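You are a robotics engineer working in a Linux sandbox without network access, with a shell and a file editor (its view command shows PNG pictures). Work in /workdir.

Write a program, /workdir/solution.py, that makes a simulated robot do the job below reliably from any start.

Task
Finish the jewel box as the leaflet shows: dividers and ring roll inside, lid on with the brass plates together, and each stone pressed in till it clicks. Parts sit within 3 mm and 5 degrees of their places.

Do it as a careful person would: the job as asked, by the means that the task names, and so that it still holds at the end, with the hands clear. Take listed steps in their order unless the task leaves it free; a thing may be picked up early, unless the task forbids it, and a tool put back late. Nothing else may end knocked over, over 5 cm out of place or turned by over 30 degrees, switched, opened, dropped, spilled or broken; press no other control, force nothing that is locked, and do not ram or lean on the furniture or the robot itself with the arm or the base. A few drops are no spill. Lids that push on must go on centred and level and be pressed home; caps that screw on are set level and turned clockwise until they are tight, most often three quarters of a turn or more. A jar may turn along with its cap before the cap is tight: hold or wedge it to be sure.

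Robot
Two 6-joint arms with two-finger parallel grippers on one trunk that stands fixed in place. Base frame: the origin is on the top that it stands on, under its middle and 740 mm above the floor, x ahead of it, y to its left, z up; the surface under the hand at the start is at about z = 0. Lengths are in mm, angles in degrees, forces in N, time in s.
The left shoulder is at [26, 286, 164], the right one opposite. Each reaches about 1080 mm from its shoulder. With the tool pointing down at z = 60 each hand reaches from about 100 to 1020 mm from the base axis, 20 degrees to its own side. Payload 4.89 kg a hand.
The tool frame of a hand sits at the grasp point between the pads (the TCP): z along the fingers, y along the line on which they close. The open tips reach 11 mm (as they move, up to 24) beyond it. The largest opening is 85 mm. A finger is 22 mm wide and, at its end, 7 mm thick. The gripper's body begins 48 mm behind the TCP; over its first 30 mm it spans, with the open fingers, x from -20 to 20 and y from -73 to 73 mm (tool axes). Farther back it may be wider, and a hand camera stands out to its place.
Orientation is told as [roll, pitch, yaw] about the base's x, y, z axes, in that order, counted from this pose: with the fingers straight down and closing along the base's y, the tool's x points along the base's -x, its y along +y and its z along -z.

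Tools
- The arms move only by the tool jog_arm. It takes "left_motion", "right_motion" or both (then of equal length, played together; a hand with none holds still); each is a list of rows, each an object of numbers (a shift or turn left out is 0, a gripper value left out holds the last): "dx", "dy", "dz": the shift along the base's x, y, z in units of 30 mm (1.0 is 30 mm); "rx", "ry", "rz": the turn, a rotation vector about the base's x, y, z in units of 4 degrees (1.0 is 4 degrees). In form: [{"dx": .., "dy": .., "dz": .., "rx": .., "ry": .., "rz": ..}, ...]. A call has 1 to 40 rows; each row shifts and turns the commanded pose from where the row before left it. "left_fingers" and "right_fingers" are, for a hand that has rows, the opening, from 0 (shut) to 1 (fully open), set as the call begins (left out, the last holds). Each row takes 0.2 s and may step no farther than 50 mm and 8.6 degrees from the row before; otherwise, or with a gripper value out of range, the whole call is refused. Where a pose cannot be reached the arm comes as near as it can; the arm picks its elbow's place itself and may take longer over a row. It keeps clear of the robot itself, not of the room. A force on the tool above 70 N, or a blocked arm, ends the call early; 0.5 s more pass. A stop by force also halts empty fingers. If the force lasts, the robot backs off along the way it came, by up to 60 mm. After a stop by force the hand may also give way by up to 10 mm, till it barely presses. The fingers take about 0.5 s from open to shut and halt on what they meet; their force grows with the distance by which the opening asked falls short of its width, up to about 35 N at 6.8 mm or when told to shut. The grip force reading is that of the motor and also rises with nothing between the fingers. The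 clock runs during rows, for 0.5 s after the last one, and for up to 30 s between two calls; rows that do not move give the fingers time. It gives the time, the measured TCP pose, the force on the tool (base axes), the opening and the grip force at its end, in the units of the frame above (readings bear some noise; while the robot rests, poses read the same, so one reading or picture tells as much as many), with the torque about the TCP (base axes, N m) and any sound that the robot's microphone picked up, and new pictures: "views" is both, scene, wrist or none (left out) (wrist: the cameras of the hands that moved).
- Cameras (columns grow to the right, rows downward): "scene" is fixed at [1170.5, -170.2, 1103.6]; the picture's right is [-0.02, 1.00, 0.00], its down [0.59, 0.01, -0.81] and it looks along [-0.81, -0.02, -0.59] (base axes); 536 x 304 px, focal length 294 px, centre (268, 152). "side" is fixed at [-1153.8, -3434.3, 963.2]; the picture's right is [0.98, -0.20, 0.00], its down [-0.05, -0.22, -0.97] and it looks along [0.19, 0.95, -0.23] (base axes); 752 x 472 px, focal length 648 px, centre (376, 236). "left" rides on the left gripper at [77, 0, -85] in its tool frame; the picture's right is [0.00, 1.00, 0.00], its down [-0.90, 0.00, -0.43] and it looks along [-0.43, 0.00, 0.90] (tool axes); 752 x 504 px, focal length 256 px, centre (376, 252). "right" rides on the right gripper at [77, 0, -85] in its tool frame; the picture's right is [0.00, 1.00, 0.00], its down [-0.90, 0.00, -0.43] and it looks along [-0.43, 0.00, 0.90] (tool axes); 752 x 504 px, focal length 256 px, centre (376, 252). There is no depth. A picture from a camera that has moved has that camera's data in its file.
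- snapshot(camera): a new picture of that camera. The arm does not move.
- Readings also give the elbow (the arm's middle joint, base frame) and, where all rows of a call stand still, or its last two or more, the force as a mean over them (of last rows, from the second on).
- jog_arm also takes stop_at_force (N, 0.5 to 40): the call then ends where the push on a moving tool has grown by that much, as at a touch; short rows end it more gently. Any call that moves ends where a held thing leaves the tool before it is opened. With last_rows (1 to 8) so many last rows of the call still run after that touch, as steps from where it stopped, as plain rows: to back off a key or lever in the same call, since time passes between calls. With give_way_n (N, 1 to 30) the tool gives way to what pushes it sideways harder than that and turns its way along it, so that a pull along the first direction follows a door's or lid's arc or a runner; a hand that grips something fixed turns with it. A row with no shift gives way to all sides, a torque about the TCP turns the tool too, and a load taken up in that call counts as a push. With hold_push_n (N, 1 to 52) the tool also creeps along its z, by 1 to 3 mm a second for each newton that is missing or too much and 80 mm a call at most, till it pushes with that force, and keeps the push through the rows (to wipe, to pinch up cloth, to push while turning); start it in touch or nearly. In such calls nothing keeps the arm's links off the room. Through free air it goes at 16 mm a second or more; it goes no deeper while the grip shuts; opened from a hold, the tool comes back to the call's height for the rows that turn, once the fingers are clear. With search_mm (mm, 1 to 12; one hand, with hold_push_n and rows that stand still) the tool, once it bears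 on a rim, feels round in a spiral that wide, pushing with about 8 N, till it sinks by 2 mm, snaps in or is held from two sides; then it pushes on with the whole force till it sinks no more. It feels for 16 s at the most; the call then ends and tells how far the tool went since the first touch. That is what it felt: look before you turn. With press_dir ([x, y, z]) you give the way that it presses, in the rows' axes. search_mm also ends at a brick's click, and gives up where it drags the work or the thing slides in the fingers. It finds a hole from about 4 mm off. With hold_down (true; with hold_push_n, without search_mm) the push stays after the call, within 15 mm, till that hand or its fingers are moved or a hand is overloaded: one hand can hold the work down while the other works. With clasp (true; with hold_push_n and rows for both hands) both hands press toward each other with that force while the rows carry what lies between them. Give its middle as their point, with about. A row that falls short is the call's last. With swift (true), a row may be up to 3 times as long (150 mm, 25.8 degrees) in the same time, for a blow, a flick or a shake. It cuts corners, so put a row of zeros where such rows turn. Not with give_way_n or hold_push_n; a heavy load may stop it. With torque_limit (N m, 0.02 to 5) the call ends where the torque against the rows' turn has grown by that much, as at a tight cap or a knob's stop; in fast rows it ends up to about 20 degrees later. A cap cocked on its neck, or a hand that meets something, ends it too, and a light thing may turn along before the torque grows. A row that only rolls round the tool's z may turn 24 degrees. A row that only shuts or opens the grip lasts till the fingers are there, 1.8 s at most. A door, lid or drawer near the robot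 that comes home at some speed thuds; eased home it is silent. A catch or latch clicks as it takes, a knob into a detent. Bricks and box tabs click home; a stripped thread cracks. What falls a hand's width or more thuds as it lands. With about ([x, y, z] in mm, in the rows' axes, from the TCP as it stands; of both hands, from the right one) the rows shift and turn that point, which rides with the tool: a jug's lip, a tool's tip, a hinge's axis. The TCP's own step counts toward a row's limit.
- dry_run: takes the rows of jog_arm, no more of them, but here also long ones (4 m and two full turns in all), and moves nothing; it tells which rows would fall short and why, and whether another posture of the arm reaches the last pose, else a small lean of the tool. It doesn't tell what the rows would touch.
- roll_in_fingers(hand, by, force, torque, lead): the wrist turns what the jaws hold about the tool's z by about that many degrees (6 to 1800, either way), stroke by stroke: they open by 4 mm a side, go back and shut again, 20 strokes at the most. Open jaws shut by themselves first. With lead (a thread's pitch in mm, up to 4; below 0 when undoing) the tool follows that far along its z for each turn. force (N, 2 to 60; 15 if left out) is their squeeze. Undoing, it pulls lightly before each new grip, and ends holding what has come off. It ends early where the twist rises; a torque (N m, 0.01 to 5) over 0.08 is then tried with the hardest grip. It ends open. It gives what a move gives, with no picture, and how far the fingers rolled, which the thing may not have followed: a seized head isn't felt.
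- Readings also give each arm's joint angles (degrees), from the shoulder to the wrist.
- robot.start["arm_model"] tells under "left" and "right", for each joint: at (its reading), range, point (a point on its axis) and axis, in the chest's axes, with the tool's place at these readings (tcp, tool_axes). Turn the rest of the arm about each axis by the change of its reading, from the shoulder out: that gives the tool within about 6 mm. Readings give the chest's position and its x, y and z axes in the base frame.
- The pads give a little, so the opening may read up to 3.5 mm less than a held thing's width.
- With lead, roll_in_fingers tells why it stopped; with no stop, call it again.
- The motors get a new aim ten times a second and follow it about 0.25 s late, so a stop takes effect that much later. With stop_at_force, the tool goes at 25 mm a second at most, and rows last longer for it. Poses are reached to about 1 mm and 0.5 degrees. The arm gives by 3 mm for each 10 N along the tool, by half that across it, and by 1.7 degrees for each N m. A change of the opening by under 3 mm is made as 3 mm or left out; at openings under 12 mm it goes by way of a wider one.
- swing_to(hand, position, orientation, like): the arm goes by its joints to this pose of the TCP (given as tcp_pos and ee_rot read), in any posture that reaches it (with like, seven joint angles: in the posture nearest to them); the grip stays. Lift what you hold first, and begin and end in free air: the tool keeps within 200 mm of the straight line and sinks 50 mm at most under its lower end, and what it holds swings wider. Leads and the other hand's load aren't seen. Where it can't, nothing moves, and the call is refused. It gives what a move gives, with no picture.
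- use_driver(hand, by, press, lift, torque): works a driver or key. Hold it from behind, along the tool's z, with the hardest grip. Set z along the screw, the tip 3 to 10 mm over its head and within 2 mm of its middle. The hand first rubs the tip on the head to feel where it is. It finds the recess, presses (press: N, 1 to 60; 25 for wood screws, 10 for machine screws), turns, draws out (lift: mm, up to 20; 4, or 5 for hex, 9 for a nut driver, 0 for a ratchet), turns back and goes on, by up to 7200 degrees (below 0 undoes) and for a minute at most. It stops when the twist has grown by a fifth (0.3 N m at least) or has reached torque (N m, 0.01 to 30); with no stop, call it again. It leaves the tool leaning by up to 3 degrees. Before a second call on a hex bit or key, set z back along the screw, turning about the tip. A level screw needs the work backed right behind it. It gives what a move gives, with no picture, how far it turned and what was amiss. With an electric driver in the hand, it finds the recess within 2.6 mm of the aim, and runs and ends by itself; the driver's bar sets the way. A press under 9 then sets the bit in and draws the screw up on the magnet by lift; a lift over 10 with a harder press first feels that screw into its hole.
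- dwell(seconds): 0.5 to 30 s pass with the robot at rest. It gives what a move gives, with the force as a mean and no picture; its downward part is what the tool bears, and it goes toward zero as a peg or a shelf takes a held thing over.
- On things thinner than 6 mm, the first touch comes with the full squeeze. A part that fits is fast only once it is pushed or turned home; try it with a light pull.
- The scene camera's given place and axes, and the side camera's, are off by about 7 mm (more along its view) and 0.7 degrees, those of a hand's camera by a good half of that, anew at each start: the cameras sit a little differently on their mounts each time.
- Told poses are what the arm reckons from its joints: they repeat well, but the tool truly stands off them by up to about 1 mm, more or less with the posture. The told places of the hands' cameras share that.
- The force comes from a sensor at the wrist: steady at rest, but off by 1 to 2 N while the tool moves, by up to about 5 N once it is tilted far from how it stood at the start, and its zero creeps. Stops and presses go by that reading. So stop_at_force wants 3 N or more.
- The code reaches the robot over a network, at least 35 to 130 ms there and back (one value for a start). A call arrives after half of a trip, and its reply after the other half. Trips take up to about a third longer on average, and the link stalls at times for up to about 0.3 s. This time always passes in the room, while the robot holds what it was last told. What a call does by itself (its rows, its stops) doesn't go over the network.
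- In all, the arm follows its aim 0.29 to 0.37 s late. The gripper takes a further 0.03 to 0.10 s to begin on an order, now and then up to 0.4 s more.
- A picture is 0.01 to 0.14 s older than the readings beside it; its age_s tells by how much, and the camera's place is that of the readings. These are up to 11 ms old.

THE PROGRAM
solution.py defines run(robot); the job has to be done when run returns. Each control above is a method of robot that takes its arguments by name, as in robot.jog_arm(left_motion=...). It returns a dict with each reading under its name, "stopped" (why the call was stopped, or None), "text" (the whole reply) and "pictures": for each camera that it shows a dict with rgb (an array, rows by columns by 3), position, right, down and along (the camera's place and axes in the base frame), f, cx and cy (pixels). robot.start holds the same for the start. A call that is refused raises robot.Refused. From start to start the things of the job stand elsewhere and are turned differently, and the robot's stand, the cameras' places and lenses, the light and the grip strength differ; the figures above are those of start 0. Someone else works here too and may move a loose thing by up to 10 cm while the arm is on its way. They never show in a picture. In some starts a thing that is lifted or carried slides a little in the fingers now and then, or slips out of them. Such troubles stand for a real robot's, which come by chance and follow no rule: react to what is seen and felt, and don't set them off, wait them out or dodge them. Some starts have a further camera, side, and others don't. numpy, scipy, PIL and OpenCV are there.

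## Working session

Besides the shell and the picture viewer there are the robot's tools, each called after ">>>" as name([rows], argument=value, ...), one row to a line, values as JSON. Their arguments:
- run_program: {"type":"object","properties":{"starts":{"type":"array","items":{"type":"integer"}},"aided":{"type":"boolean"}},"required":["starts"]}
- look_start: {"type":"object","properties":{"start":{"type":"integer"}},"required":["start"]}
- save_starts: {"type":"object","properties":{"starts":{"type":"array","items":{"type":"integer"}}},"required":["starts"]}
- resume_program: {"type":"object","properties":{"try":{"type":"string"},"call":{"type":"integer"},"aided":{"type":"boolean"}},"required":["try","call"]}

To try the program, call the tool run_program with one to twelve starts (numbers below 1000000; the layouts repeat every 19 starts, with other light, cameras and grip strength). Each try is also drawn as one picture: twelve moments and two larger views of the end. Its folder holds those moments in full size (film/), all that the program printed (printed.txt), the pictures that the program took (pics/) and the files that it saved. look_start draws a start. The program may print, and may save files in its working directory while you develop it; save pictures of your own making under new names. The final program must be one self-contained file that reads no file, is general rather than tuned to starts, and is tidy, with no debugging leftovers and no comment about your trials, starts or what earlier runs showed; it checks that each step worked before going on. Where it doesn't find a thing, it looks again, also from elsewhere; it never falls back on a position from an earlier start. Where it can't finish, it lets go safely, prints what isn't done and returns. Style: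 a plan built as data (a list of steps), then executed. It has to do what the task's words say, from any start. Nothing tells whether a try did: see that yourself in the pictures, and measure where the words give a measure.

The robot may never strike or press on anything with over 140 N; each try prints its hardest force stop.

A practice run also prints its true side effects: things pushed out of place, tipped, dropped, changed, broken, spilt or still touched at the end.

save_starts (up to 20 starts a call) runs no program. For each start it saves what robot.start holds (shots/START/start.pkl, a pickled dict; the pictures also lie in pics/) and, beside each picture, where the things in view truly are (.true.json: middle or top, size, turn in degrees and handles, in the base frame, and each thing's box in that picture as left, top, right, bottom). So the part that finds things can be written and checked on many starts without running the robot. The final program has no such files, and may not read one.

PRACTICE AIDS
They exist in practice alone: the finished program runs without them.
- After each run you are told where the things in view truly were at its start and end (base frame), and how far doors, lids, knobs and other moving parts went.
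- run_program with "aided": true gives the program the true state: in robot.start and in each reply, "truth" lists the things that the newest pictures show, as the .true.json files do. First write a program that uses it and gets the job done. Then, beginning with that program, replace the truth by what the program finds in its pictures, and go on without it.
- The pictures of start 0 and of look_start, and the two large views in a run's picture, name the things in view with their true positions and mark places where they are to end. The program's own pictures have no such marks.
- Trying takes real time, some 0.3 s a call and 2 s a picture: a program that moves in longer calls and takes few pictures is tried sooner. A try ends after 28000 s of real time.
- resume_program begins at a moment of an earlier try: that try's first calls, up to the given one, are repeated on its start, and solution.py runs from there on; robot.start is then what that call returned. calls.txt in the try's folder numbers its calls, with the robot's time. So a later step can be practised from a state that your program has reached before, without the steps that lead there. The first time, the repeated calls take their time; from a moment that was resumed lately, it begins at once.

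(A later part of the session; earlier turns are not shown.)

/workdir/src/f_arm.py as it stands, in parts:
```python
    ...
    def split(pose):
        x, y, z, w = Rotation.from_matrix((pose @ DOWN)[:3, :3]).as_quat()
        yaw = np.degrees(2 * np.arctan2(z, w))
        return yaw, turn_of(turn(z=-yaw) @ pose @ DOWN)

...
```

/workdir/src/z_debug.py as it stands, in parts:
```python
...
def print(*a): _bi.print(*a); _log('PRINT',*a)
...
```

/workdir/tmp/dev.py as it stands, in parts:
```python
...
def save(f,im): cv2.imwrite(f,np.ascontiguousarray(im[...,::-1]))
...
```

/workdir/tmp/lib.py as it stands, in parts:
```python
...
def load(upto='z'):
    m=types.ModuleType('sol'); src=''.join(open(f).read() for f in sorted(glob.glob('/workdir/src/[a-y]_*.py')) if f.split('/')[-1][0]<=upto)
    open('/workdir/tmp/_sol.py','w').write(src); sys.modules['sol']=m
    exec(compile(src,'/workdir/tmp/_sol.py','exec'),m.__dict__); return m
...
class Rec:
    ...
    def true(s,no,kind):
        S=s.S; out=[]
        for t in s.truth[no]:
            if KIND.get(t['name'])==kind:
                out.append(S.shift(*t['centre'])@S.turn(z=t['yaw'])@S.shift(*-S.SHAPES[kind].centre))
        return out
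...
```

>>> run_program(starts=[400,401,402,403,404,405])

```text
start 400: the program ran to its end; ended at 603 s after 397 calls; force stops 0; side effects: none; picture: runs/040_start400/film.png
truly, at the start (base frame, mm): jewel box middle [293.0, 8.0, 21.0], turned 170.0 degrees; short divider middle [304.0, 227.0, 17.0], turned -121.0 degrees; long divider middle [349.0, 201.0, 17.0], turned -121.0 degrees; ring roll middle [256.0, -126.0, 12.0], turned -64.0 degrees; jewel box lid middle [407.0, -260.0, 23.0], turned -92.0 degrees; oval stone middle [390.0, -426.0, 8.0], turned 83.0 degrees; oval stone middle [149.0, -177.0, 8.0], turned -174.0 degrees; round stone middle [159.0, -262.0, 8.0], turned 56.0 degrees; round stone middle [198.0, 110.0, 8.0], turned 116.0 degrees; square stone middle [245.0, -450.0, 7.0], turned -19.0 degrees; square stone middle [212.0, -168.0, 7.0], turned -1.0 degrees; leaflet middle [606.0, -76.0, 133.0], turned -88.0 degrees; divider rack middle [327.0, 214.0, 6.0], turned -121.0 degrees; stone board middle [270.0, -282.0, 3.0], turned -89.0 degrees; scrap tray middle [415.0, -690.0, 11.0], turned -90.0 degrees
truly, at the end (base frame, mm): jewel box middle [293.0, 8.0, 21.0], turned 170.0 degrees; short divider middle [315.0, 4.0, 21.0], turned -100.0 degrees; long divider middle [293.0, 8.0, 21.0], turned 170.0 degrees; ring roll middle [262.0, -12.0, 20.0], turned -10.0 degrees; jewel box lid middle [294.0, 8.0, 58.0], turned 170.0 degrees; oval stone middle [348.0, -2.0, 60.0], turned 170.0 degrees; oval stone middle [240.0, 18.0, 60.0], turned 169.0 degrees; round stone middle [315.0, -28.0, 60.0], turned 80.0 degrees; round stone middle [262.0, -19.0, 60.0], turned 108.0 degrees; square stone middle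 [326.0, 35.0, 59.0], turned 80.0 degrees; square stone middle [273.0, 44.0, 59.0], turned -10.0 degrees; scrap tray middle [415.0, -690.0, 11.0], turned -90.0 degrees; candle cup middle [355.0, -890.0, 189.0], turned -90.0 degrees; drip pan middle [355.0, -890.0, 170.0], turned -90.0 degrees; purple cone bead middle [355.0, -890.0, 153.0], turned -90.0 degrees; cracked bead middle [285.0, -730.0, 15.0], turned -90.0 degrees
round: the round stone is not where it was
The box is finished.

start 401: the program ran to its end; ended at 490 s after 319 calls; force stops 0; side effects: none; picture: runs/040_start401/film.png
truly, at the start (base frame, mm): jewel box middle [241.0, 176.0, 21.0], turned -49.0 degrees; short divider middle [416.0, 146.0, 17.0], turned -77.0 degrees; long divider middle [466.0, 158.0, 17.0], turned -77.0 degrees; ring roll middle [270.0, -42.0, 12.0], turned 106.0 degrees; jewel box lid middle [418.0, -220.0, 23.0], turned -86.0 degrees; oval stone middle [437.0, 16.0, 8.0], turned 32.0 degrees; oval stone middle [336.0, -411.0, 8.0], turned -53.0 degrees; round stone middle [449.0, -73.0, 8.0], turned -5.0 degrees; round stone middle [351.0, -13.0, 8.0], turned -171.0 degrees; square stone middle [266.0, -291.0, 13.0], turned -72.0 degrees; leaflet middle [613.0, -40.0, 133.0], turned -89.0 degrees; divider rack middle [441.0, 152.0, 6.0], turned -77.0 degrees; scrap tray middle [415.0, -640.0, 11.0], turned -90.0 degrees
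truly, at the end (base frame, mm): jewel box middle [241.0, 178.0, 21.0], turned -49.0 degrees; short divider middle [226.0, 194.0, 21.0], turned 41.0 degrees; long divider middle [241.0, 177.0, 21.0], turned -49.0 degrees; ring roll middle [277.0, 173.0, 20.0], turned 132.0 degrees; jewel box lid middle [241.0, 178.0, 58.0], turned -49.0 degrees; oval stone middle [277.0, 137.0, 60.0], turned 130.0 degrees; oval stone middle [205.0, 219.0, 60.0], turned -49.0 degrees; round stone middle [247.0, 219.0, 60.0], turned 25.0 degrees; round stone middle [283.0, 179.0, 60.0], turned -157.0 degrees; square stone middle [234.0, 137.0, 59.0], turned -49.0 degrees; candle cup middle [355.0, -840.0, 189.0], turned -90.0 degrees; drip pan middle [355.0, -840.0, 170.0], turned -90.0 degrees; scrap tray middle [415.0, -640.0, 11.0], turned -90.0 degrees; purple cone bead middle [355.0, -840.0, 153.0], turned -90.0 degrees; leaflet middle [617.0, -840.0, 133.0], turned -90.0 degrees; cracked bead middle [285.0, -680.0, 15.0], turned -90.0 degrees
The box is finished.

start 402: the program ran to its end; ended at 564 s after 369 calls; force stops 0; side effects: none; picture: runs/040_start402/film.png
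truly, at the start (base frame, mm): jewel box middle [195.0, 176.0, 21.0], turned 93.0 degrees; short divider middle [324.0, 39.0, 17.0], turned -104.0 degrees; long divider middle [374.0, 26.0, 17.0], turned -104.0 degrees; ring roll middle [206.0, -17.0, 12.0], turned 32.0 degrees; jewel box lid middle [420.0, -261.0, 23.0], turned 95.0 degrees; square stone middle [449.0, -55.0, 7.0], turned 152.0 degrees; square stone middle [357.0, -144.0, 7.0], turned -53.0 degrees; leaflet middle [605.0, -32.0, 133.0], turned -87.0 degrees; divider rack middle [349.0, 32.0, 6.0], turned -104.0 degrees
truly, at the end (base frame, mm): jewel box middle [197.0, 176.0, 21.0], turned 94.0 degrees; long divider middle [197.0, 175.0, 21.0], turned 93.0 degrees; jewel box lid middle [197.0, 175.0, 58.0], turned 94.0 degrees; oval stone middle [194.0, 230.0, 60.0], turned 94.0 degrees; oval stone middle [201.0, 120.0, 60.0], turned 94.0 degrees; round stone middle [164.0, 200.0, 60.0], turned 36.0 degrees; round stone middle [167.0, 146.0, 60.0], turned 159.0 degrees; square stone middle [227.0, 204.0, 59.0], turned -176.0 degrees; square stone middle [231.0, 150.0, 59.0], turned 3.0 degrees
round: the round stone slipped out of the fingers
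square: the square stone slipped out of the fingers
The box is finished.

start 403: the program ran to its end; ended at 478 s after 351 calls; force stops 0; side effects: none; picture: runs/040_start403/film.png
truly, at the start (base frame, mm): jewel box middle [335.0, 82.0, 21.0], turned -95.0 degrees; short divider middle [370.0, 347.0, 17.0], turned -59.0 degrees; long divider middle [414.0, 374.0, 17.0], turned -59.0 degrees; ring roll middle [171.0, 283.0, 12.0], turned -41.0 degrees; jewel box lid middle [564.0, -168.0, 23.0], turned 75.0 degrees; oval stone middle [428.0, -46.0, 8.0], turned 14.0 degrees; oval stone middle [213.0, 16.0, 8.0], turned -89.0 degrees; round stone middle [341.0, 237.0, 8.0], turned 32.0 degrees; square stone middle [447.0, 74.0, 7.0], turned 55.0 degrees; leaflet middle [596.0, 193.0, 133.0], turned -89.0 degrees; divider rack middle [392.0, 361.0, 6.0], turned -59.0 degrees; stone board middle [273.0, -140.0, 3.0], turned -90.0 degrees
truly, at the end (base frame, mm): jewel box middle [336.0, 82.0, 21.0], turned -95.0 degrees; short divider middle [338.0, 104.0, 21.0], turned -4.0 degrees; long divider middle [335.0, 82.0, 21.0], turned -95.0 degrees; ring roll middle [359.0, 53.0, 20.0], turned -95.0 degrees; jewel box lid middle [336.0, 82.0, 58.0], turned -94.0 degrees; oval stone middle [340.0, 136.0, 60.0], turned 86.0 degrees; oval stone middle [332.0, 27.0, 60.0], turned -94.0 degrees; round stone middle [370.0, 106.0, 60.0], turned 47.0 degrees; round stone middle [366.0, 52.0, 60.0], turned 9.0 degrees; square stone middle [306.0, 111.0, 59.0], turned 86.0 degrees; square stone middle [302.0, 57.0, 59.0], turned 86.0 degrees; divider rack middle [392.0, 361.0, 6.0], turned -59.0 degrees
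lid: the fingers missed the lid
The box is finished.

start 404: the program ran to its end; ended at 796 s after 574 calls; force stops 0; side effects: none; picture: runs/040_start404/film.png
truly, at the start (base frame, mm): jewel box middle [166.0, 167.0, 21.0], turned -3.0 degrees; short divider middle [320.0, 352.0, 17.0], turned -122.0 degrees; long divider middle [364.0, 324.0, 17.0], turned -122.0 degrees; ring roll middle [456.0, 109.0, 12.0], turned -118.0 degrees; jewel box lid middle [512.0, -250.0, 23.0], turned 75.0 degrees; oval stone middle [396.0, -19.0, 8.0], turned 124.0 degrees; oval stone middle [211.0, 26.0, 8.0], turned 80.0 degrees; square stone middle [456.0, 5.0, 7.0], turned 143.0 degrees; square stone middle [350.0, 142.0, 7.0], turned -31.0 degrees; leaflet middle [617.0, 80.0, 133.0], turned -90.0 degrees; divider rack middle [342.0, 338.0, 6.0], turned -122.0 degrees; stone board middle [273.0, -140.0, 3.0], turned -90.0 degrees
truly, at the end (base frame, mm): jewel box middle [169.0, 167.0, 21.0], turned 0.0 degrees; short divider middle [147.0, 167.0, 21.0], turned -91.0 degrees; long divider middle [170.0, 166.0, 21.0], turned 0.0 degrees; ring roll middle [196.0, 191.0, 20.0], turned 180.0 degrees; jewel box lid middle [169.0, 166.0, 58.0], turned -1.0 degrees; oval stone middle [114.0, 167.0, 60.0], turned 179.0 degrees; oval stone middle [224.0, 166.0, 60.0], turned 1.0 degrees; round stone middle [142.0, 199.0, 60.0], turned -23.0 degrees; round stone middle [196.0, 198.0, 60.0], turned 138.0 degrees; square stone middle [141.0, 135.0, 59.0], turned 90.0 degrees; square stone middle [195.0, 134.0, 59.0], turned -90.0 degrees; divider rack middle [342.0, 338.0, 6.0], turned -122.0 degrees
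short divider: the short divider slipped out of the fingers
round: the round stone slipped out of the fingers
round: the fingers missed the round stone
round: the fingers missed the round stone
round: the round stone slipped out of the fingers
The box is finished.

start 405: the program ran to its end; ended at 410 s after 288 calls; force stops 0; side effects: none; picture: runs/040_start405/film.png
truly, at the start (base frame, mm): jewel box middle [415.0, 44.0, 21.0], turned -82.0 degrees; short divider middle [353.0, 246.0, 17.0], turned -68.0 degrees; long divider middle [401.0, 265.0, 17.0], turned -68.0 degrees; ring roll middle [318.0, 429.0, 12.0], turned 75.0 degrees; jewel box lid middle [449.0, -158.0, 23.0], turned 85.0 degrees; oval stone middle [203.0, 183.0, 8.0], turned -140.0 degrees; oval stone middle [205.0, -68.0, 14.0], turned 67.0 degrees; round stone middle [306.0, 56.0, 8.0], turned -114.0 degrees; square stone middle [309.0, 162.0, 7.0], turned -37.0 degrees; leaflet middle [613.0, 158.0, 133.0], turned -89.0 degrees; divider rack middle [377.0, 255.0, 6.0], turned -68.0 degrees
truly, at the end (base frame, mm): jewel box middle [415.0, 44.0, 21.0], turned -83.0 degrees; short divider middle [411.0, 66.0, 21.0], turned 7.0 degrees; long divider middle [414.0, 45.0, 21.0], turned -83.0 degrees; ring roll middle [444.0, 21.0, 20.0], turned -83.0 degrees; jewel box lid middle [415.0, 43.0, 58.0], turned -83.0 degrees; oval stone middle [408.0, 98.0, 60.0], turned -83.0 degrees; oval stone middle [422.0, -11.0, 60.0], turned 95.0 degrees; round stone middle [443.0, 74.0, 60.0], turned 84.0 degrees; round stone middle [450.0, 21.0, 60.0], turned -103.0 degrees; square stone middle [380.0, 66.0, 59.0], turned 8.0 degrees; square stone middle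 [387.0, 12.0, 59.0], turned -83.0 degrees
The box is finished.
```

```bash
cd /workdir; ls runs/040_start400 runs/040_start400/film | head -40; python tmp/chk.py - <<'EOF'
400 : jewel box middle [293.0, 8.0, 21.0], turned 170.0 degrees; short divider middle [315.0, 4.0, 21.0], turned -100.0 degrees; long divider middle [293.0, 8.0, 21.0], turned 170.0 degrees; ring roll middle [262.0, -12.0, 20.0], turned -10.0 degrees; jewel box lid middle [294.0, 8.0, 58.0], turned 170.0 degrees; oval stone middle [348.0, -2.0, 60.0], turned 170.0 degrees; oval stone middle [240.0, 18.0, 60.0], turned 169.0 degrees; round stone middle [315.0, -28.0, 60.0], turned 80.0 degrees; round stone middle [262.0, -19.0, 60.0], turned 108.0 degrees; square stone middle [326.0, 35.0, 59.0], turned 80.0 degrees; square stone middle [273.0, 44.0, 59.0], turned -10.0 degrees
401 : jewel box middle [241.0, 178.0, 21.0], turned -49.0 degrees; short divider middle [226.0, 194.0, 21.0], turned 41.0 degrees; long divider middle [241.0, 177.0, 21.0], turned -49.0 degrees; ring roll middle [277.0, 173.0, 20.0], turned 132.0 degrees; jewel box lid middle [241.0, 178.0, 58.0], turned -49.0 degrees; oval stone middle [277.0, 137.0, 60.0], turned 130.0 degrees; oval stone middle [205.0, 219.0, 60.0], turned -49.0 degrees; round stone middle [247.0, 219.0, 60.0], turned 25.0 degrees; round stone middle [283.0, 179.0, 60.0], turned -157.0 degrees; square stone middle [234.0, 137.0, 59.0], turned -49.0 degrees
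402 : jewel box middle [197.0, 176.0, 21.0], turned 94.0 degrees; long divider middle [197.0, 175.0, 21.0], turned 93.0 degrees; jewel box lid middle [197.0, 175.0, 58.0], turned 94.0 degrees; oval stone middle [194.0, 230.0, 60.0], turned 94.0 degrees; oval stone middle [201.0, 120.0, 60.0], turned 94.0 degrees; round stone middle [164.0, 200.0, 60.0], turned 36.0 degrees; round stone middle [167.0, 146.0, 60.0], turned 159.0 degrees; square stone middle [227.0, 204.0, 59.0], turned -176.0 degrees; square stone middle [231.0, 150.0, 59.0], turned 3.0 degrees
403 : jewel box middle [336.0, 82.0, 21.0], turned -95.0 degrees; short divider middle [338.0, 104.0, 21.0], turned -4.0 degrees; long divider middle [335.0, 82.0, 21.0], turned -95.0 degrees; ring roll middle [359.0, 53.0, 20.0], turned -95.0 degrees; jewel box lid middle [336.0, 82.0, 58.0], turned -94.0 degrees; oval stone middle [340.0, 136.0, 60.0], turned 86.0 degrees; oval stone middle [332.0, 27.0, 60.0], turned -94.0 degrees; round stone middle [370.0, 106.0, 60.0], turned 47.0 degrees; round stone middle [366.0, 52.0, 60.0], turned 9.0 degrees; square stone middle [306.0, 111.0, 59.0], turned 86.0 degrees; square stone middle [302.0, 57.0, 59.0], turned 86.0 degrees
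404 : jewel box middle [169.0, 167.0, 21.0], turned 0.0 degrees; short divider middle [147.0, 167.0, 21.0], turned -91.0 degrees; long divider middle [170.0, 166.0, 21.0], turned 0.0 degrees; ring roll middle [196.0, 191.0, 20.0], turned 180.0 degrees; jewel box lid middle [169.0, 166.0, 58.0], turned -1.0 degrees; oval stone middle [114.0, 167.0, 60.0], turned 179.0 degrees; oval stone middle [224.0, 166.0, 60.0], turned 1.0 degrees; round stone middle [142.0, 199.0, 60.0], turned -23.0 degrees; round stone middle [196.0, 198.0, 60.0], turned 138.0 degrees; square stone middle [141.0, 135.0, 59.0], turned 90.0 degrees; square stone middle [195.0, 134.0, 59.0], turned -90.0 degrees
405 : jewel box middle [415.0, 44.0, 21.0], turned -83.0 degrees; short divider middle [411.0, 66.0, 21.0], turned 7.0 degrees; long divider middle [414.0, 45.0, 21.0], turned -83.0 degrees; ring roll middle [444.0, 21.0, 20.0], turned -83.0 degrees; jewel box lid middle [415.0, 43.0, 58.0], turned -83.0 degrees; oval stone middle [408.0, 98.0, 60.0], turned -83.0 degrees; oval stone middle [422.0, -11.0, 60.0], turned 95.0 degrees; round stone middle [443.0, 74.0, 60.0], turned 84.0 degrees; round stone middle [450.0, 21.0, 60.0], turned -103.0 degrees; square stone middle [380.0, 66.0, 59.0], turned 8.0 degrees; square stone middle [387.0, 12.0, 59.0], turned -83.0 degrees
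EOF
```

```text
runs/040_start400:
calls.txt
film
film.png
pics
printed.txt
solution.py

runs/040_start400/film:
00_0s.png
01_34s.png
02_60s.png
03_91s.png
04_121s.png
05_154s.png
06_192s.png
07_239s.png
08_305s.png
09_400s.png
10_495s.png
11_603s.png
400 short:0.4,0 long:0.0,0 ring:0.6,0 lid:1.0,0 oval:0.9,0/1.2,1 round:1.0,0/1.2,0 square:0.9,0/1.1,0
401 short:0.8,0 long:1.0,0 ring:1.4,1 lid:0.0,0 oval:0.5,1/0.5,0 round:0.6,0/0.4,0 square:0.7,0
402 long:1.0,1 lid:1.0,0 oval:1.2,0/1.1,0 round:1.1,0/0.8,0 square:1.2,0/1.3,1
403 short:0.1,1 long:1.0,0 ring:0.6,0 lid:0.0,1 oval:1.1,1/0.8,1 round:0.3,0/0.6,0 square:0.8,1/0.9,1
404 short:0.0,1 long:1.4,0 ring:1.1,0 lid:1.0,1 oval:0.0,1/1.0,1 round:0.0,0/1.0,0 square:1.0,0/1.4,0
405 short:1.3,0 long:1.4,0 ring:1.0,0 lid:1.0,0 oval:0.7,0/0.5,2 round:0.8,0/0.1,0 square:0.9,1/1.4,0
```

View /workdir/runs/040_start401/film.png

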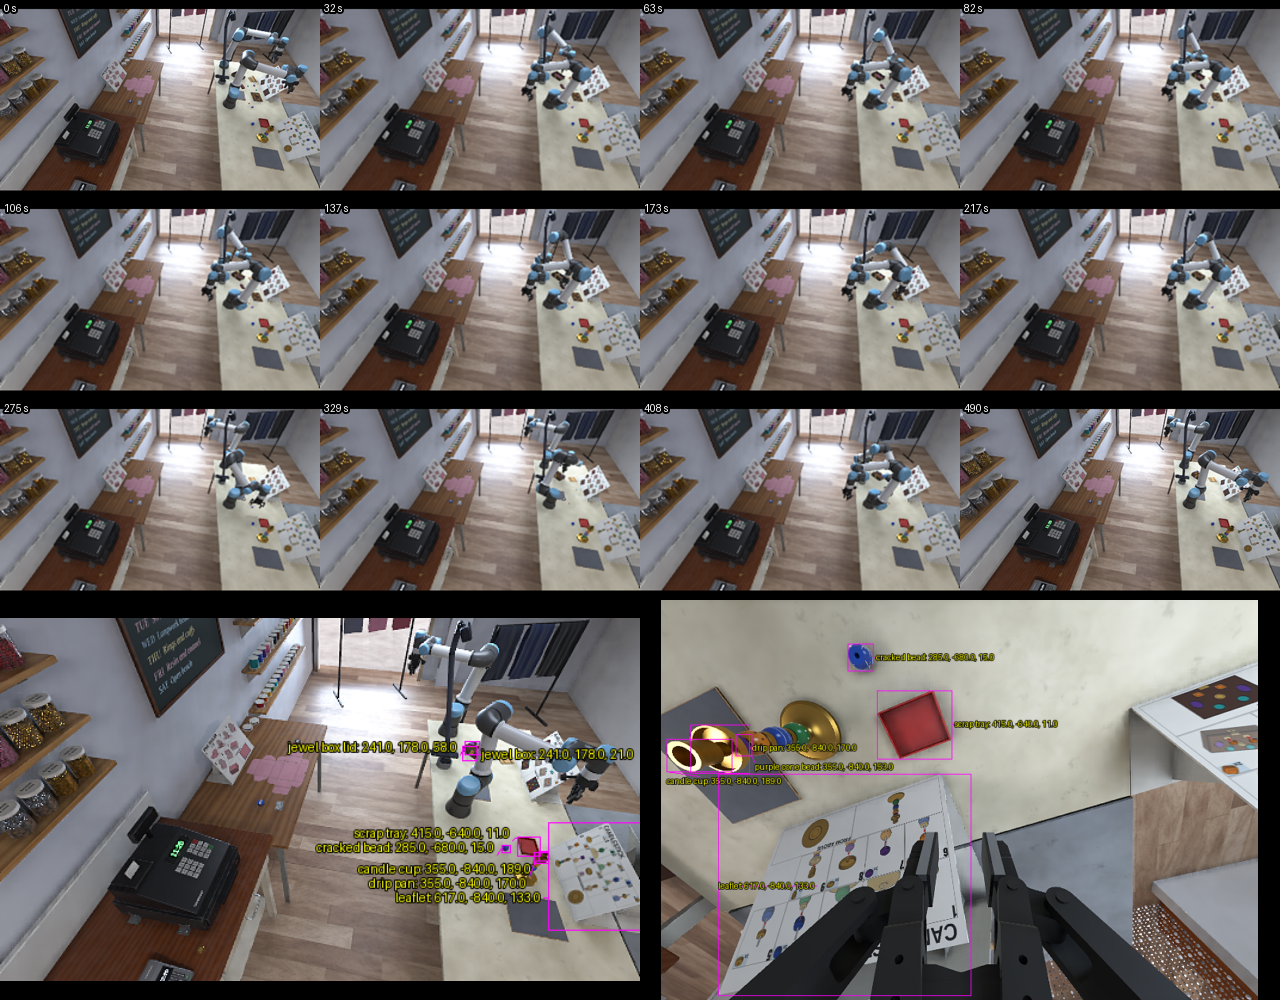

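```bash
cd /workdir; ls runs/040_start401/pics | tail -6; ls runs/040_start402/pics | wc -l; tail -12 runs/040_start401/calls.txt | cut -c1-200; python - <<'EOF'
from PIL import Image
import glob
fs=sorted(glob.glob('/workdir/runs/040_start402/pics/*.png')+glob.glob('/workdir/runs/040_start402/pics/*.jpg'))
print(len(fs),fs[:3])
sel=fs[18:38]
W=Image.new('RGB',(5*300,4*201))
from PIL import ImageDraw
for i,f in enumerate(sel):
    im=Image.open(f).convert('RGB').resize((300,201)); ImageDraw.Draw(im).text((3,3),f.split('/')[-1],fill='red'); W.paste(im,(i%5*300,i//5*201))
W.save('/workdir/tmp/v402.png')
EOF
```

```text
336_right.json
336_right.png
340_right.json
340_right.png
351_right.json
351_right.png
140
308 467.5 s jog_arm
309 467.6 s dry_run
310 473.3 s jog_arm
311 473.4 s snapshot
312 475.7 s jog_arm
313 477.0 s jog_arm
314 479.1 s jog_arm
315 481.3 s jog_arm
316 482.8 s jog_arm
317 484.3 s jog_arm
318 484.3 s dry_run
319 490.4 s jog_arm
70 ['/workdir/runs/040_start402/pics/000_left.png', '/workdir/runs/040_start402/pics/000_right.png', '/workdir/runs/040_start402/pics/000_scene.png']
```

View /workdir/tmp/v402.png

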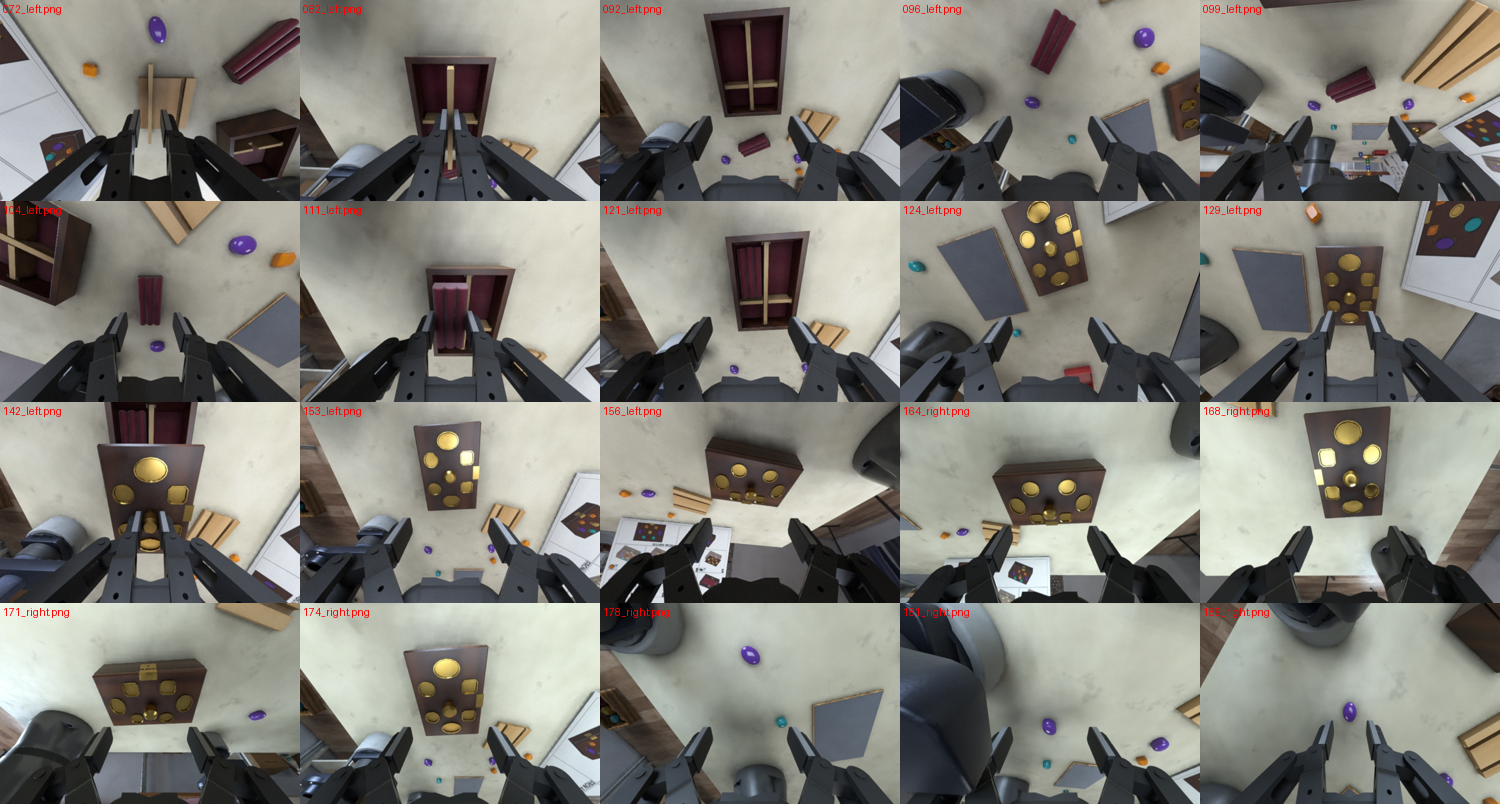

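>>> run_program(starts=[406,407,408,409,410,411])

```text
start 406: the program ran to its end; ended at 573 s after 377 calls; force stops 0; side effects: none; picture: runs/041_start406/film.png
truly, at the start (base frame, mm): jewel box middle [195.0, -28.0, 21.0], turned 4.0 degrees; short divider middle [385.0, 218.0, 17.0], turned -94.0 degrees; long divider middle [436.0, 214.0, 17.0], turned -94.0 degrees; ring roll middle [258.0, 228.0, 12.0], turned 105.0 degrees; jewel box lid middle [417.0, -270.0, 23.0], turned -81.0 degrees; oval stone middle [348.0, -130.0, 8.0], turned 1.0 degrees; oval stone middle [282.0, -357.0, 14.0], turned 122.0 degrees; round stone middle [324.0, -42.0, 8.0], turned -9.0 degrees; round stone middle [481.0, 20.0, 8.0], turned -172.0 degrees; leaflet middle [617.0, -20.0, 133.0], turned -90.0 degrees; divider rack middle [410.0, 216.0, 6.0], turned -94.0 degrees; scrap tray middle [415.0, -640.0, 11.0], turned -90.0 degrees; leaflet middle [617.0, -840.0, 133.0], turned -90.0 degrees; candle cup middle [355.0, -840.0, 189.0], turned -90.0 degrees; drip pan middle [355.0, -840.0, 170.0], turned -90.0 degrees
truly, at the end (base frame, mm): jewel box middle [192.0, -28.0, 21.0], turned 4.0 degrees; short divider middle [171.0, -29.0, 21.0], turned -86.0 degrees; long divider middle [193.0, -28.0, 21.0], turned 4.0 degrees; ring roll middle [217.0, -1.0, 20.0], turned -176.0 degrees; jewel box lid middle [193.0, -29.0, 58.0], turned 4.0 degrees; oval stone middle [247.0, -24.0, 60.0], turned 4.0 degrees; oval stone middle [138.0, -33.0, 60.0], turned -175.0 degrees; round stone middle [217.0, 5.0, 60.0], turned -5.0 degrees; round stone middle [163.0, 1.0, 60.0], turned 160.0 degrees; square stone middle [222.0, -58.0, 59.0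], turned 4.0 degrees; square stone middle [168.0, -63.0, 59.0], turned 4.0 degrees
long divider: the long divider does not go in
lid: the lid slipped out of the fingers
The box is finished.

start 407: the program ran to its end; ended at 524 s after 338 calls; force stops 0; side effects: none; picture: runs/041_start407/film.png
truly, at the start (base frame, mm): jewel box middle [384.0, 87.0, 21.0], turned -11.0 degrees; short divider middle [390.0, 278.0, 17.0], turned -58.0 degrees; long divider middle [434.0, 306.0, 17.0], turned -58.0 degrees; ring roll middle [154.0, 264.0, 12.0], turned 113.0 degrees; jewel box lid middle [411.0, -188.0, 23.0], turned -88.0 degrees; oval stone middle [329.0, 188.0, 8.0], turned -98.0 degrees; square stone middle [389.0, -64.0, 7.0], turned 126.0 degrees; leaflet middle [608.0, 35.0, 133.0], turned -91.0 degrees; divider rack middle [412.0, 292.0, 6.0], turned -58.0 degrees; stone board middle [273.0, -190.0, 3.0], turned -90.0 degrees
truly, at the end (base frame, mm): jewel box middle [385.0, 87.0, 21.0], turned -11.0 degrees; short divider middle [364.0, 91.0, 21.0], turned -100.0 degrees; long divider middle [386.0, 86.0, 21.0], turned -10.0 degrees; jewel box lid middle [386.0, 87.0, 58.0], turned -11.0 degrees; oval stone middle [440.0, 77.0, 60.0], turned 170.0 degrees; oval stone middle [332.0, 97.0, 60.0], turned -13.0 degrees; round stone middle [365.0, 124.0, 60.0], turned -21.0 degrees; round stone middle [418.0, 114.0, 60.0], turned 177.0 degrees; square stone middle [354.0, 61.0, 59.0], turned 170.0 degrees; square stone middle [407.0, 51.0, 59.0], turned 169.0 degrees; divider rack middle [413.0, 292.0, 6.0], turned -58.0 degrees
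lid: the lid has slid in the fingers
The box is finished.

start 408: the program ran to its end; ended at 464 s after 328 calls; force stops 0; side effects: none; picture: runs/041_start408/film.png
truly, at the start (base frame, mm): jewel box middle [366.0, 76.0, 21.0], turned 171.0 degrees; short divider middle [341.0, 245.0, 17.0], turned -87.0 degrees; long divider middle [393.0, 248.0, 17.0], turned -87.0 degrees; ring roll middle [161.0, 147.0, 12.0], turned -12.0 degrees; jewel box lid middle [428.0, -250.0, 23.0], turned -100.0 degrees; oval stone middle [353.0, -29.0, 8.0], turned -12.0 degrees; oval stone middle [135.0, -136.0, 12.0], turned -83.0 degrees; leaflet middle [617.0, 30.0, 133.0], turned -90.0 degrees; divider rack middle [367.0, 246.0, 6.0], turned -87.0 degrees
truly, at the end (base frame, mm): jewel box middle [367.0, 75.0, 21.0], turned 171.0 degrees; long divider middle [367.0, 75.0, 21.0], turned 171.0 degrees; ring roll middle [336.0, 54.0, 20.0], turned -9.0 degrees; jewel box lid middle [368.0, 74.0, 58.0], turned 171.0 degrees; oval stone middle [314.0, 83.0, 60.0], turned -7.0 degrees; oval stone middle [422.0, 66.0, 60.0], turned -8.0 degrees; round stone middle [390.0, 39.0, 60.0], turned -156.0 degrees; round stone middle [336.0, 47.0, 60.0], turned 159.0 degrees; square stone middle [346.0, 110.0, 59.0], turned -8.0 degrees; square stone middle [400.0, 102.0, 59.0], turned -99.0 degrees
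oval: the oval stone slipped out of the fingers
The box is finished.

start 409: the program ran to its end; ended at 755 s after 515 calls; force stops 0; side effects: none; picture: runs/041_start409/film.png
truly, at the start (base frame, mm): jewel box middle [170.0, 86.0, 21.0], turned 21.0 degrees; short divider middle [363.0, 221.0, 17.0], turned -75.0 degrees; long divider middle [413.0, 235.0, 17.0], turned -75.0 degrees; ring roll middle [230.0, 267.0, 12.0], turned 41.0 degrees; jewel box lid middle [342.0, 33.0, 23.0], turned -91.0 degrees; oval stone middle [458.0, -153.0, 8.0], turned 129.0 degrees; oval stone middle [351.0, -295.0, 11.0], turned 156.0 degrees; square stone middle [377.0, -382.0, 7.0], turned 94.0 degrees; divider rack middle [388.0, 228.0, 6.0], turned -75.0 degrees; leaflet middle [611.0, -65.0, 133.0], turned -88.0 degrees; stone board middle [305.0, -192.0, 3.0], turned -91.0 degrees
truly, at the end (base frame, mm): jewel box middle [168.0, 86.0, 21.0], turned 21.0 degrees; short divider middle [147.0, 78.0, 21.0], turned -69.0 degrees; long divider middle [168.0, 86.0, 21.0], turned 21.0 degrees; jewel box lid middle [167.0, 86.0, 58.0], turned 21.0 degrees; oval stone middle [218.0, 106.0, 60.0], turned -159.0 degrees; oval stone middle [115.0, 67.0, 60.0], turned -160.0 degrees; round stone middle [181.0, 126.0, 60.0], turned 5.0 degrees; round stone middle [130.0, 107.0, 60.0], turned -47.0 degrees; square stone middle [203.0, 66.0, 59.0], turned -160.0 degrees; candle cup middle [355.0, -840.0, 189.0], turned -90.0 degrees; drip pan middle [355.0, -840.0, 170.0], turned -90.0 degrees; scrap tray middle [415.0, -640.0, 11.0], turned -90.0 degrees; purple cone bead middle [355.0, -840.0, 153.0], turned -90.0 degrees; leaflet middle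 [617.0, -840.0, 133.0], turned -90.0 degrees; cracked bead middle [285.0, -680.0, 15.0], turned -90.0 degrees; candlestick foot middle [355.0, -840.0, 88.0], turned -90.0 degrees
long divider: the long divider has slid in the fingers
long divider: the long divider slipped out of the fingers
lid: the lid has slid in the fingers
lid: the fingers missed the lid
lid: the lid has slid in the fingers
oval: the oval stone slipped out of the fingers
The box is finished.

start 410: the program ran to its end; ended at 1913 s after 962 calls; force stops 0; side effects: none; picture: runs/041_start410/film.png
truly, at the start (base frame, mm): jewel box middle [161.0, 128.0, 21.0], turned 3.0 degrees; short divider middle [267.0, 293.0, 17.0], turned -72.0 degrees; long divider middle [317.0, 309.0, 17.0], turned -72.0 degrees; ring roll middle [384.0, 123.0, 12.0], turned -41.0 degrees; jewel box lid middle [377.0, -51.0, 23.0], turned -112.0 degrees; oval stone middle [101.0, -33.0, 8.0], turned -170.0 degrees; oval stone middle [98.0, -236.0, 8.0], turned 53.0 degrees; round stone middle [348.0, -215.0, 8.0], turned 76.0 degrees; round stone middle [426.0, 240.0, 8.0], turned -50.0 degrees; leaflet middle [567.0, 130.0, 133.0], turned -90.0 degrees; divider rack middle [292.0, 301.0, 6.0], turned -72.0 degrees
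truly, at the end (base frame, mm): jewel box middle [161.0, 127.0, 21.0], turned 4.0 degrees; short divider middle [138.0, 126.0, 21.0], turned -86.0 degrees; long divider middle [160.0, 128.0, 21.0], turned 4.0 degrees; ring roll middle [185.0, 154.0, 20.0], turned 4.0 degrees; jewel box lid middle [161.0, 127.0, 58.0], turned 4.0 degrees; oval stone middle [216.0, 130.0, 60.0], turned -176.0 degrees; oval stone middle [106.0, 123.0, 60.0], turned 5.0 degrees; round stone middle [132.0, 157.0, 60.0], turned 88.0 degrees; round stone middle [186.0, 160.0, 60.0], turned -79.0 degrees; square stone middle [32.0, -50.0, 7.0], turned -92.0 degrees
 clear way for the hand
square: there is no clear way for the hand
square: there is no clear way for the hand
square: there is no clear way for the hand
square: there is no clear way for the hand
square: there is no clear way for the hand
square: there is no clear way for the hand
square: there is no clear way for the hand
square: there is no clear way for the hand
square: there is no clear way for the hand
square: there is no clear way for the hand
square: there is no clear way for the hand
square: there is no clear way for the hand
square: there is no clear way for the hand
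square: there is no clear way for the hand
square: there is no clear way for the hand
square: there is no clear way for the hand
square: there is no clear way for the hand
square: there is no clear way for the hand
square: there is no clear way for the hand
square: there is no clear way for the hand
square: there is no clear way for the hand
square: there is no clear way for the hand
square: there is no clear way for the hand
square: there is no clear way for the hand
square: there is no clear way for the hand
square: there is no clear way for the hand
square: there is no clear way for the hand
square: there is no clear way for the hand
square: there is no clear way for the hand
square: there is no clear way for the hand
square: there is no clear way for the hand
square: there is no clear way for the hand
square: there is no clear way for the hand
square: there is no clear way for the hand
square: there is no clear way for the hand
square: there is no clear way for the hand
square: there is no clear way for the hand
square: there is no clear way for the hand
square: there is no clear way for the hand
square: there is no clear way for the hand
square: there is no clear way for the hand
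square: there is no clear way for the hand
square: there is no clear way for the hand
square: there is no clear way for the hand
square: there is no clear way for the hand
square: there is no clear way for the hand
square: there is no clear way for the hand
square: there is no clear way for the hand
square: there is no clear way for the hand
square: there is no clear way for the hand
square: there is no clear way for the hand
square: there is no clear way for the hand
square: there is no clear way for the hand
square: there is no clear way for the hand
square: there is no clear way for the hand
square: there is no clear way for the hand
square: there is no clear way for the hand
Not done: square, square

start 411: the program ran to its end; ended at 552 s after 352 calls; force stops 0; side effects: none; picture: runs/041_start411/film.png
truly, at the start (base frame, mm): jewel box middle [193.0, 265.0, 21.0], turned 158.0 degrees; short divider middle [395.0, 210.0, 17.0], turned -93.0 degrees; long divider middle [447.0, 208.0, 17.0], turned -93.0 degrees; ring roll middle [173.0, 92.0, 12.0], turned 121.0 degrees; jewel box lid middle [430.0, -320.0, 23.0], turned 109.0 degrees; oval stone middle [417.0, -51.0, 8.0], turned -32.0 degrees; oval stone middle [318.0, 54.0, 8.0], turned -133.0 degrees; round stone middle [215.0, -241.0, 14.0], turned -63.0 degrees; round stone middle [230.0, -21.0, 8.0], turned 46.0 degrees; square stone middle [344.0, 105.0, 7.0], turned 58.0 degrees; square stone middle [274.0, -9.0, 7.0], turned -142.0 degrees; leaflet middle [617.0, 30.0, 133.0], turned -90.0 degrees; divider rack middle [421.0, 209.0, 6.0], turned -93.0 degrees; stone board middle [202.0, -160.0, 3.0], turned -97.0 degrees
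truly, at the end (base frame, mm): jewel box middle [194.0, 266.0, 21.0], turned 160.0 degrees; short divider middle [215.0, 258.0, 21.0], turned -110.0 degrees; long divider middle [194.0, 266.0, 21.0], turned 160.0 degrees; ring roll middle [160.0, 252.0, 20.0], turned 160.0 degrees; jewel box lid middle [193.0, 267.0, 58.0], turned 160.0 degrees; oval stone middle [245.0, 248.0, 60.0], turned -20.0 degrees; oval stone middle [142.0, 285.0, 60.0], turned -20.0 degrees; round stone middle [208.0, 227.0, 60.0], turned -12.0 degrees; round stone middle [157.0, 246.0, 60.0], turned 67.0 degrees; square stone middle [179.0, 306.0, 59.0], turned 70.0 degrees; square stone middle [230.0, 287.0, 59.0], turned -110.0 degrees; candle cup middle [355.0, -790.0, 189.0], turned -90.0 degrees; drip pan middle [355.0, -790.0, 170.0], turned -90.0 degrees; purple cone bead middle [355.0, -790.0, 153.0], turned -90.0 degrees; scrap tray middle [415.0, -590.0, 11.0], turned -90.0 degrees; leaflet middle [617.0, -790.0, 133.0], turned -90.0 degrees
lid: the lid has slid in the fingers
The box is finished.
```

```bash
cd /workdir; uniq -c runs/041_start410/printed.txt; ls runs/041_start410/pics/*.png | wc -l;  ls runs/041_start410/pics/*.png | xargs -n1 basename | tr '\n' ' '; echo; ls shots | tr '\n' ' '; python - <<'EOF'
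import json,glob
for s in (11,30,49):
    seen={}
    for f in glob.glob(f'/workdir/shots/{s}/**/*.true.json',recursive=True):
        for t in json.load(open(f)) if isinstance(json.load(open(f)),list) else json.load(open(f))['things']:
            seen[(t['name'],tuple(t['centre']))]=1
    print(s,list(seen))
EOF
```

```text
      1 square: the square stone slipped out of the fingers
     59 square: there is no clear way for the hand
      1 Not done: square, square
177
000_left.png 000_right.png 000_scene.png 000_side.png 007_left.png 011_left.png 014_left.png 018_left.png 022_left.png 026_left.png 030_left.png 033_left.png 037_left.png 042_left.png 059_left.png 070_left.png 073_left.png 078_left.png 082_left.png 091_left.png 1000_right.png 1006_right.png 1009_right.png 1020_left.png 1023_left.png 102_left.png 106_left.png 109_left.png 113_left.png 122_left.png 133_left.png 136_left.png 141_left.png 157_left.png 168_left.png 171_left.png 175_left.png 178_left.png 182_left.png 197_left.png 200_left.png 204_left.png 212_left.png 223_left.png 226_left.png 231_left.png 237_left.png 249_left.png 252_left.png 256_left.png 264_left.png 277_left.png 280_left.png 284_left.png 299_left.png 317_right.png 320_right.png 323_right.png 326_right.png 330_right.png 333_right.png 337_right.png 346_right.png 349_right.png 355_right.png 358_right.png 369_left.png 372_left.png 378_left.png 381_left.png 392_right.png 395_right.png 402_right.png 405_right.png 416_left.png 419_left.png 425_left.png 429_left.png 439_right.png 442_right.png 449_right.png 452_right.png 463_left.png 466_left.png 472_left.png 475_left.png 486_right.png 489_right.png 495_right.png 498_right.png 509_left.png 512_left.png 518_left.png 521_left.png 532_right.png 535_right.png 541_right.png 544_right.png 555_left.png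 558_left.png 564_left.png 567_left.png 578_right.png 581_right.png 587_right.png 590_right.png 601_left.png 604_left.png 610_left.png 613_left.png 624_right.png 627_right.png 633_right.png 636_right.png 646_left.png 652_left.png 658_left.png 661_left.png 671_right.png 674_right.png 681_right.png 684_right.png 690_right.png 693_right.png 703_left.png 706_left.png 713_left.png 716_left.png 726_right.png 729_right.png 735_right.png 738_right.png 749_left.png 752_left.png 758_left.png 761_left.png 771_right.png 775_right.png 781_right.png 784_right.png 794_left.png 797_left.png 803_left.png 806_left.png 817_right.png 820_right.png 826_right.png 829_right.png 839_left.png 842_left.png 849_left.png 852_left.png 862_right.png 865_right.png 871_right.png 874_right.png 885_left.png 888_left.png 894_left.png 897_left.png 907_right.png 910_right.png 916_right.png 919_right.png 930_left.png 933_left.png 939_left.png 942_left.png 952_right.png 955_right.png 961_right.png 964_right.png 975_left.png 978_left.png 984_left.png 987_left.png 997_right.png 
0 1 10 11 12 13 14 15 16 17 18 2 3 4 5 6 7 8 9 11 [('jewel box', (161.0, 128.0, 21.0)), ('short divider', (267.0, 293.0, 17.0)), ('long divider', (317.0, 309.0, 17.0)), ('ring roll', (384.0, 123.0, 12.0)), ('jewel box lid', (377.0, -51.0, 23.0)), ('oval stone', (101.0, -33.0, 8.0)), ('round stone', (348.0, -215.0, 8.0)), ('round stone', (426.0, 240.0, 8.0)), ('square stone', (101.0, -164.0, 7.0)), ('leaflet', (567.0, 130.0, 133.0)), ('divider rack', (292.0, 301.0, 6.0))]
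30 []
49 []
```

```bash
cd /workdir; cat > tmp/mont2.py <<'EOF'
"""mont2.py RUNDIR OUT N N N ... : montage of the program's pictures"""
import sys,glob
from PIL import Image,ImageDraw
d,out,*ns=sys.argv[1:]; fs=[glob.glob(f'{d}/pics/{int(n):03d}_*.png')[0] for n in ns]; c=3 if len(fs)>4 else 2; w=1500//c; h=w*504//752
W=Image.new('RGB',(c*w,-(-len(fs)//c)*h))
for i,f in enumerate(fs):
    im=Image.open(f).convert('RGB').resize((w,h)); ImageDraw.Draw(im).text((3,3),f.split('/')[-1],fill='red'); W.paste(im,(i%c*w,i//c*h))
W.save(out)
EOF
python tmp/mont2.py runs/041_start410 tmp/v410.png 277 280 284 299 330 333 337 346 349; sed -n 255,345p runs/041_start410/calls.txt | tr '\n' ';'; for n in 277 280 284 299 330 333 337 346 349; do python -c "
import json,glob;j=json.load(open(glob.glob('runs/041_start410/pics/${n}_*.json')[0]));print($n,j.get('position'),j.get('along'))"; done
```

```text
255 391.4 s jog_arm;256 392.8 s jog_arm;257 394.1 s jog_arm;258 395.7 s jog_arm;259 397.0 s jog_arm;260 397.2 s dry_run;261 402.4 s jog_arm;262 402.5 s snapshot;263 404.9 s jog_arm;264 406.2 s jog_arm;265 407.6 s jog_arm;266 408.9 s jog_arm;267 411.2 s jog_arm;268 413.3 s jog_arm;269 414.9 s jog_arm;270 416.6 s jog_arm;271 416.9 s dry_run;272 425.8 s jog_arm;273 427.0 s jog_arm;274 427.1 s dry_run;275 434.1 s jog_arm;276 434.2 s dry_run;277 437.8 s jog_arm;278 437.9 s snapshot;279 438.1 s dry_run;280 441.7 s jog_arm;281 441.8 s snapshot;282 441.9 s dry_run;283 445.5 s jog_arm;284 445.6 s snapshot;285 445.8 s dry_run;286 453.8 s jog_arm;287 453.9 s snapshot;288 454.9 s dry_run;289 458.1 s jog_arm;290 458.2 s snapshot;291 458.6 s dry_run;292 460.7 s jog_arm;293 460.8 s snapshot;294 461.4 s dry_run;295 461.6 s dry_run;296 464.9 s jog_arm;297 465.1 s snapshot;298 466.5 s jog_arm;299 469.1 s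 jog_arm;300 470.6 s jog_arm;301 472.0 s jog_arm;302 472.1 s dry_run;303 473.9 s jog_arm;304 474.0 s dry_run;305 476.0 s jog_arm;306 476.1 s snapshot;307 476.6 s dry_run;308 479.8 s jog_arm;309 479.9 s snapshot;310 480.7 s dry_run;311 485.0 s jog_arm;312 485.2 s dry_run;313 488.9 s jog_arm;314 489.1 s snapshot;315 489.6 s dry_run;316 492.7 s jog_arm;317 492.8 s snapshot;318 495.4 s jog_arm;319 495.6 s dry_run;320 501.5 s jog_arm;321 502.0 s dry_run;322 508.9 s jog_arm;323 509.1 s dry_run;324 516.0 s jog_arm;325 516.3 s dry_run;326 522.0 s jog_arm;327 522.2 s snapshot;328 522.6 s dry_run;329 525.5 s jog_arm;330 525.6 s snapshot;331 527.9 s jog_arm;332 528.2 s dry_run;333 533.1 s jog_arm;334 533.7 s dry_run;335 539.5 s jog_arm;336 539.6 s snapshot;337 540.0 s dry_run;338 542.9 s jog_arm;339 543.0 s snapshot;340 545.5 s jog_arm;341 545.8 s dry_run;342 550.7 s jog_arm;343 551.2 s dry_run;344 558.2 s jog_arm;345 558.3 s dry_run;277 [348.2, -214.3, 182.3] [0.2114, -0.3749, -0.9026]
280 [283.2, -101.3, 125.4] [0.2941, -0.5095, -0.8087]
284 [272.5, -203.1, 152.2] [0.4279, -0.0651, -0.9015]
299 [54.2, 150.4, 198.7] [0.4213, 0.0366, -0.9061]
330 [62.0, -103.3, 183.8] [-0.4203, -0.1116, -0.9005]
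333 [187.3, -137.0, 123.4] [-0.5711, 0.152, -0.8067]
337 [63.5, -181.6, 150.6] [-0.006, 0.4333, -0.9013]
346 [119.5, -74.2, 280.1] [0.11, 0.4174, -0.902]
349 [31.5, -50.6, 183.6] [0.4317, -0.0012, -0.9021]
```

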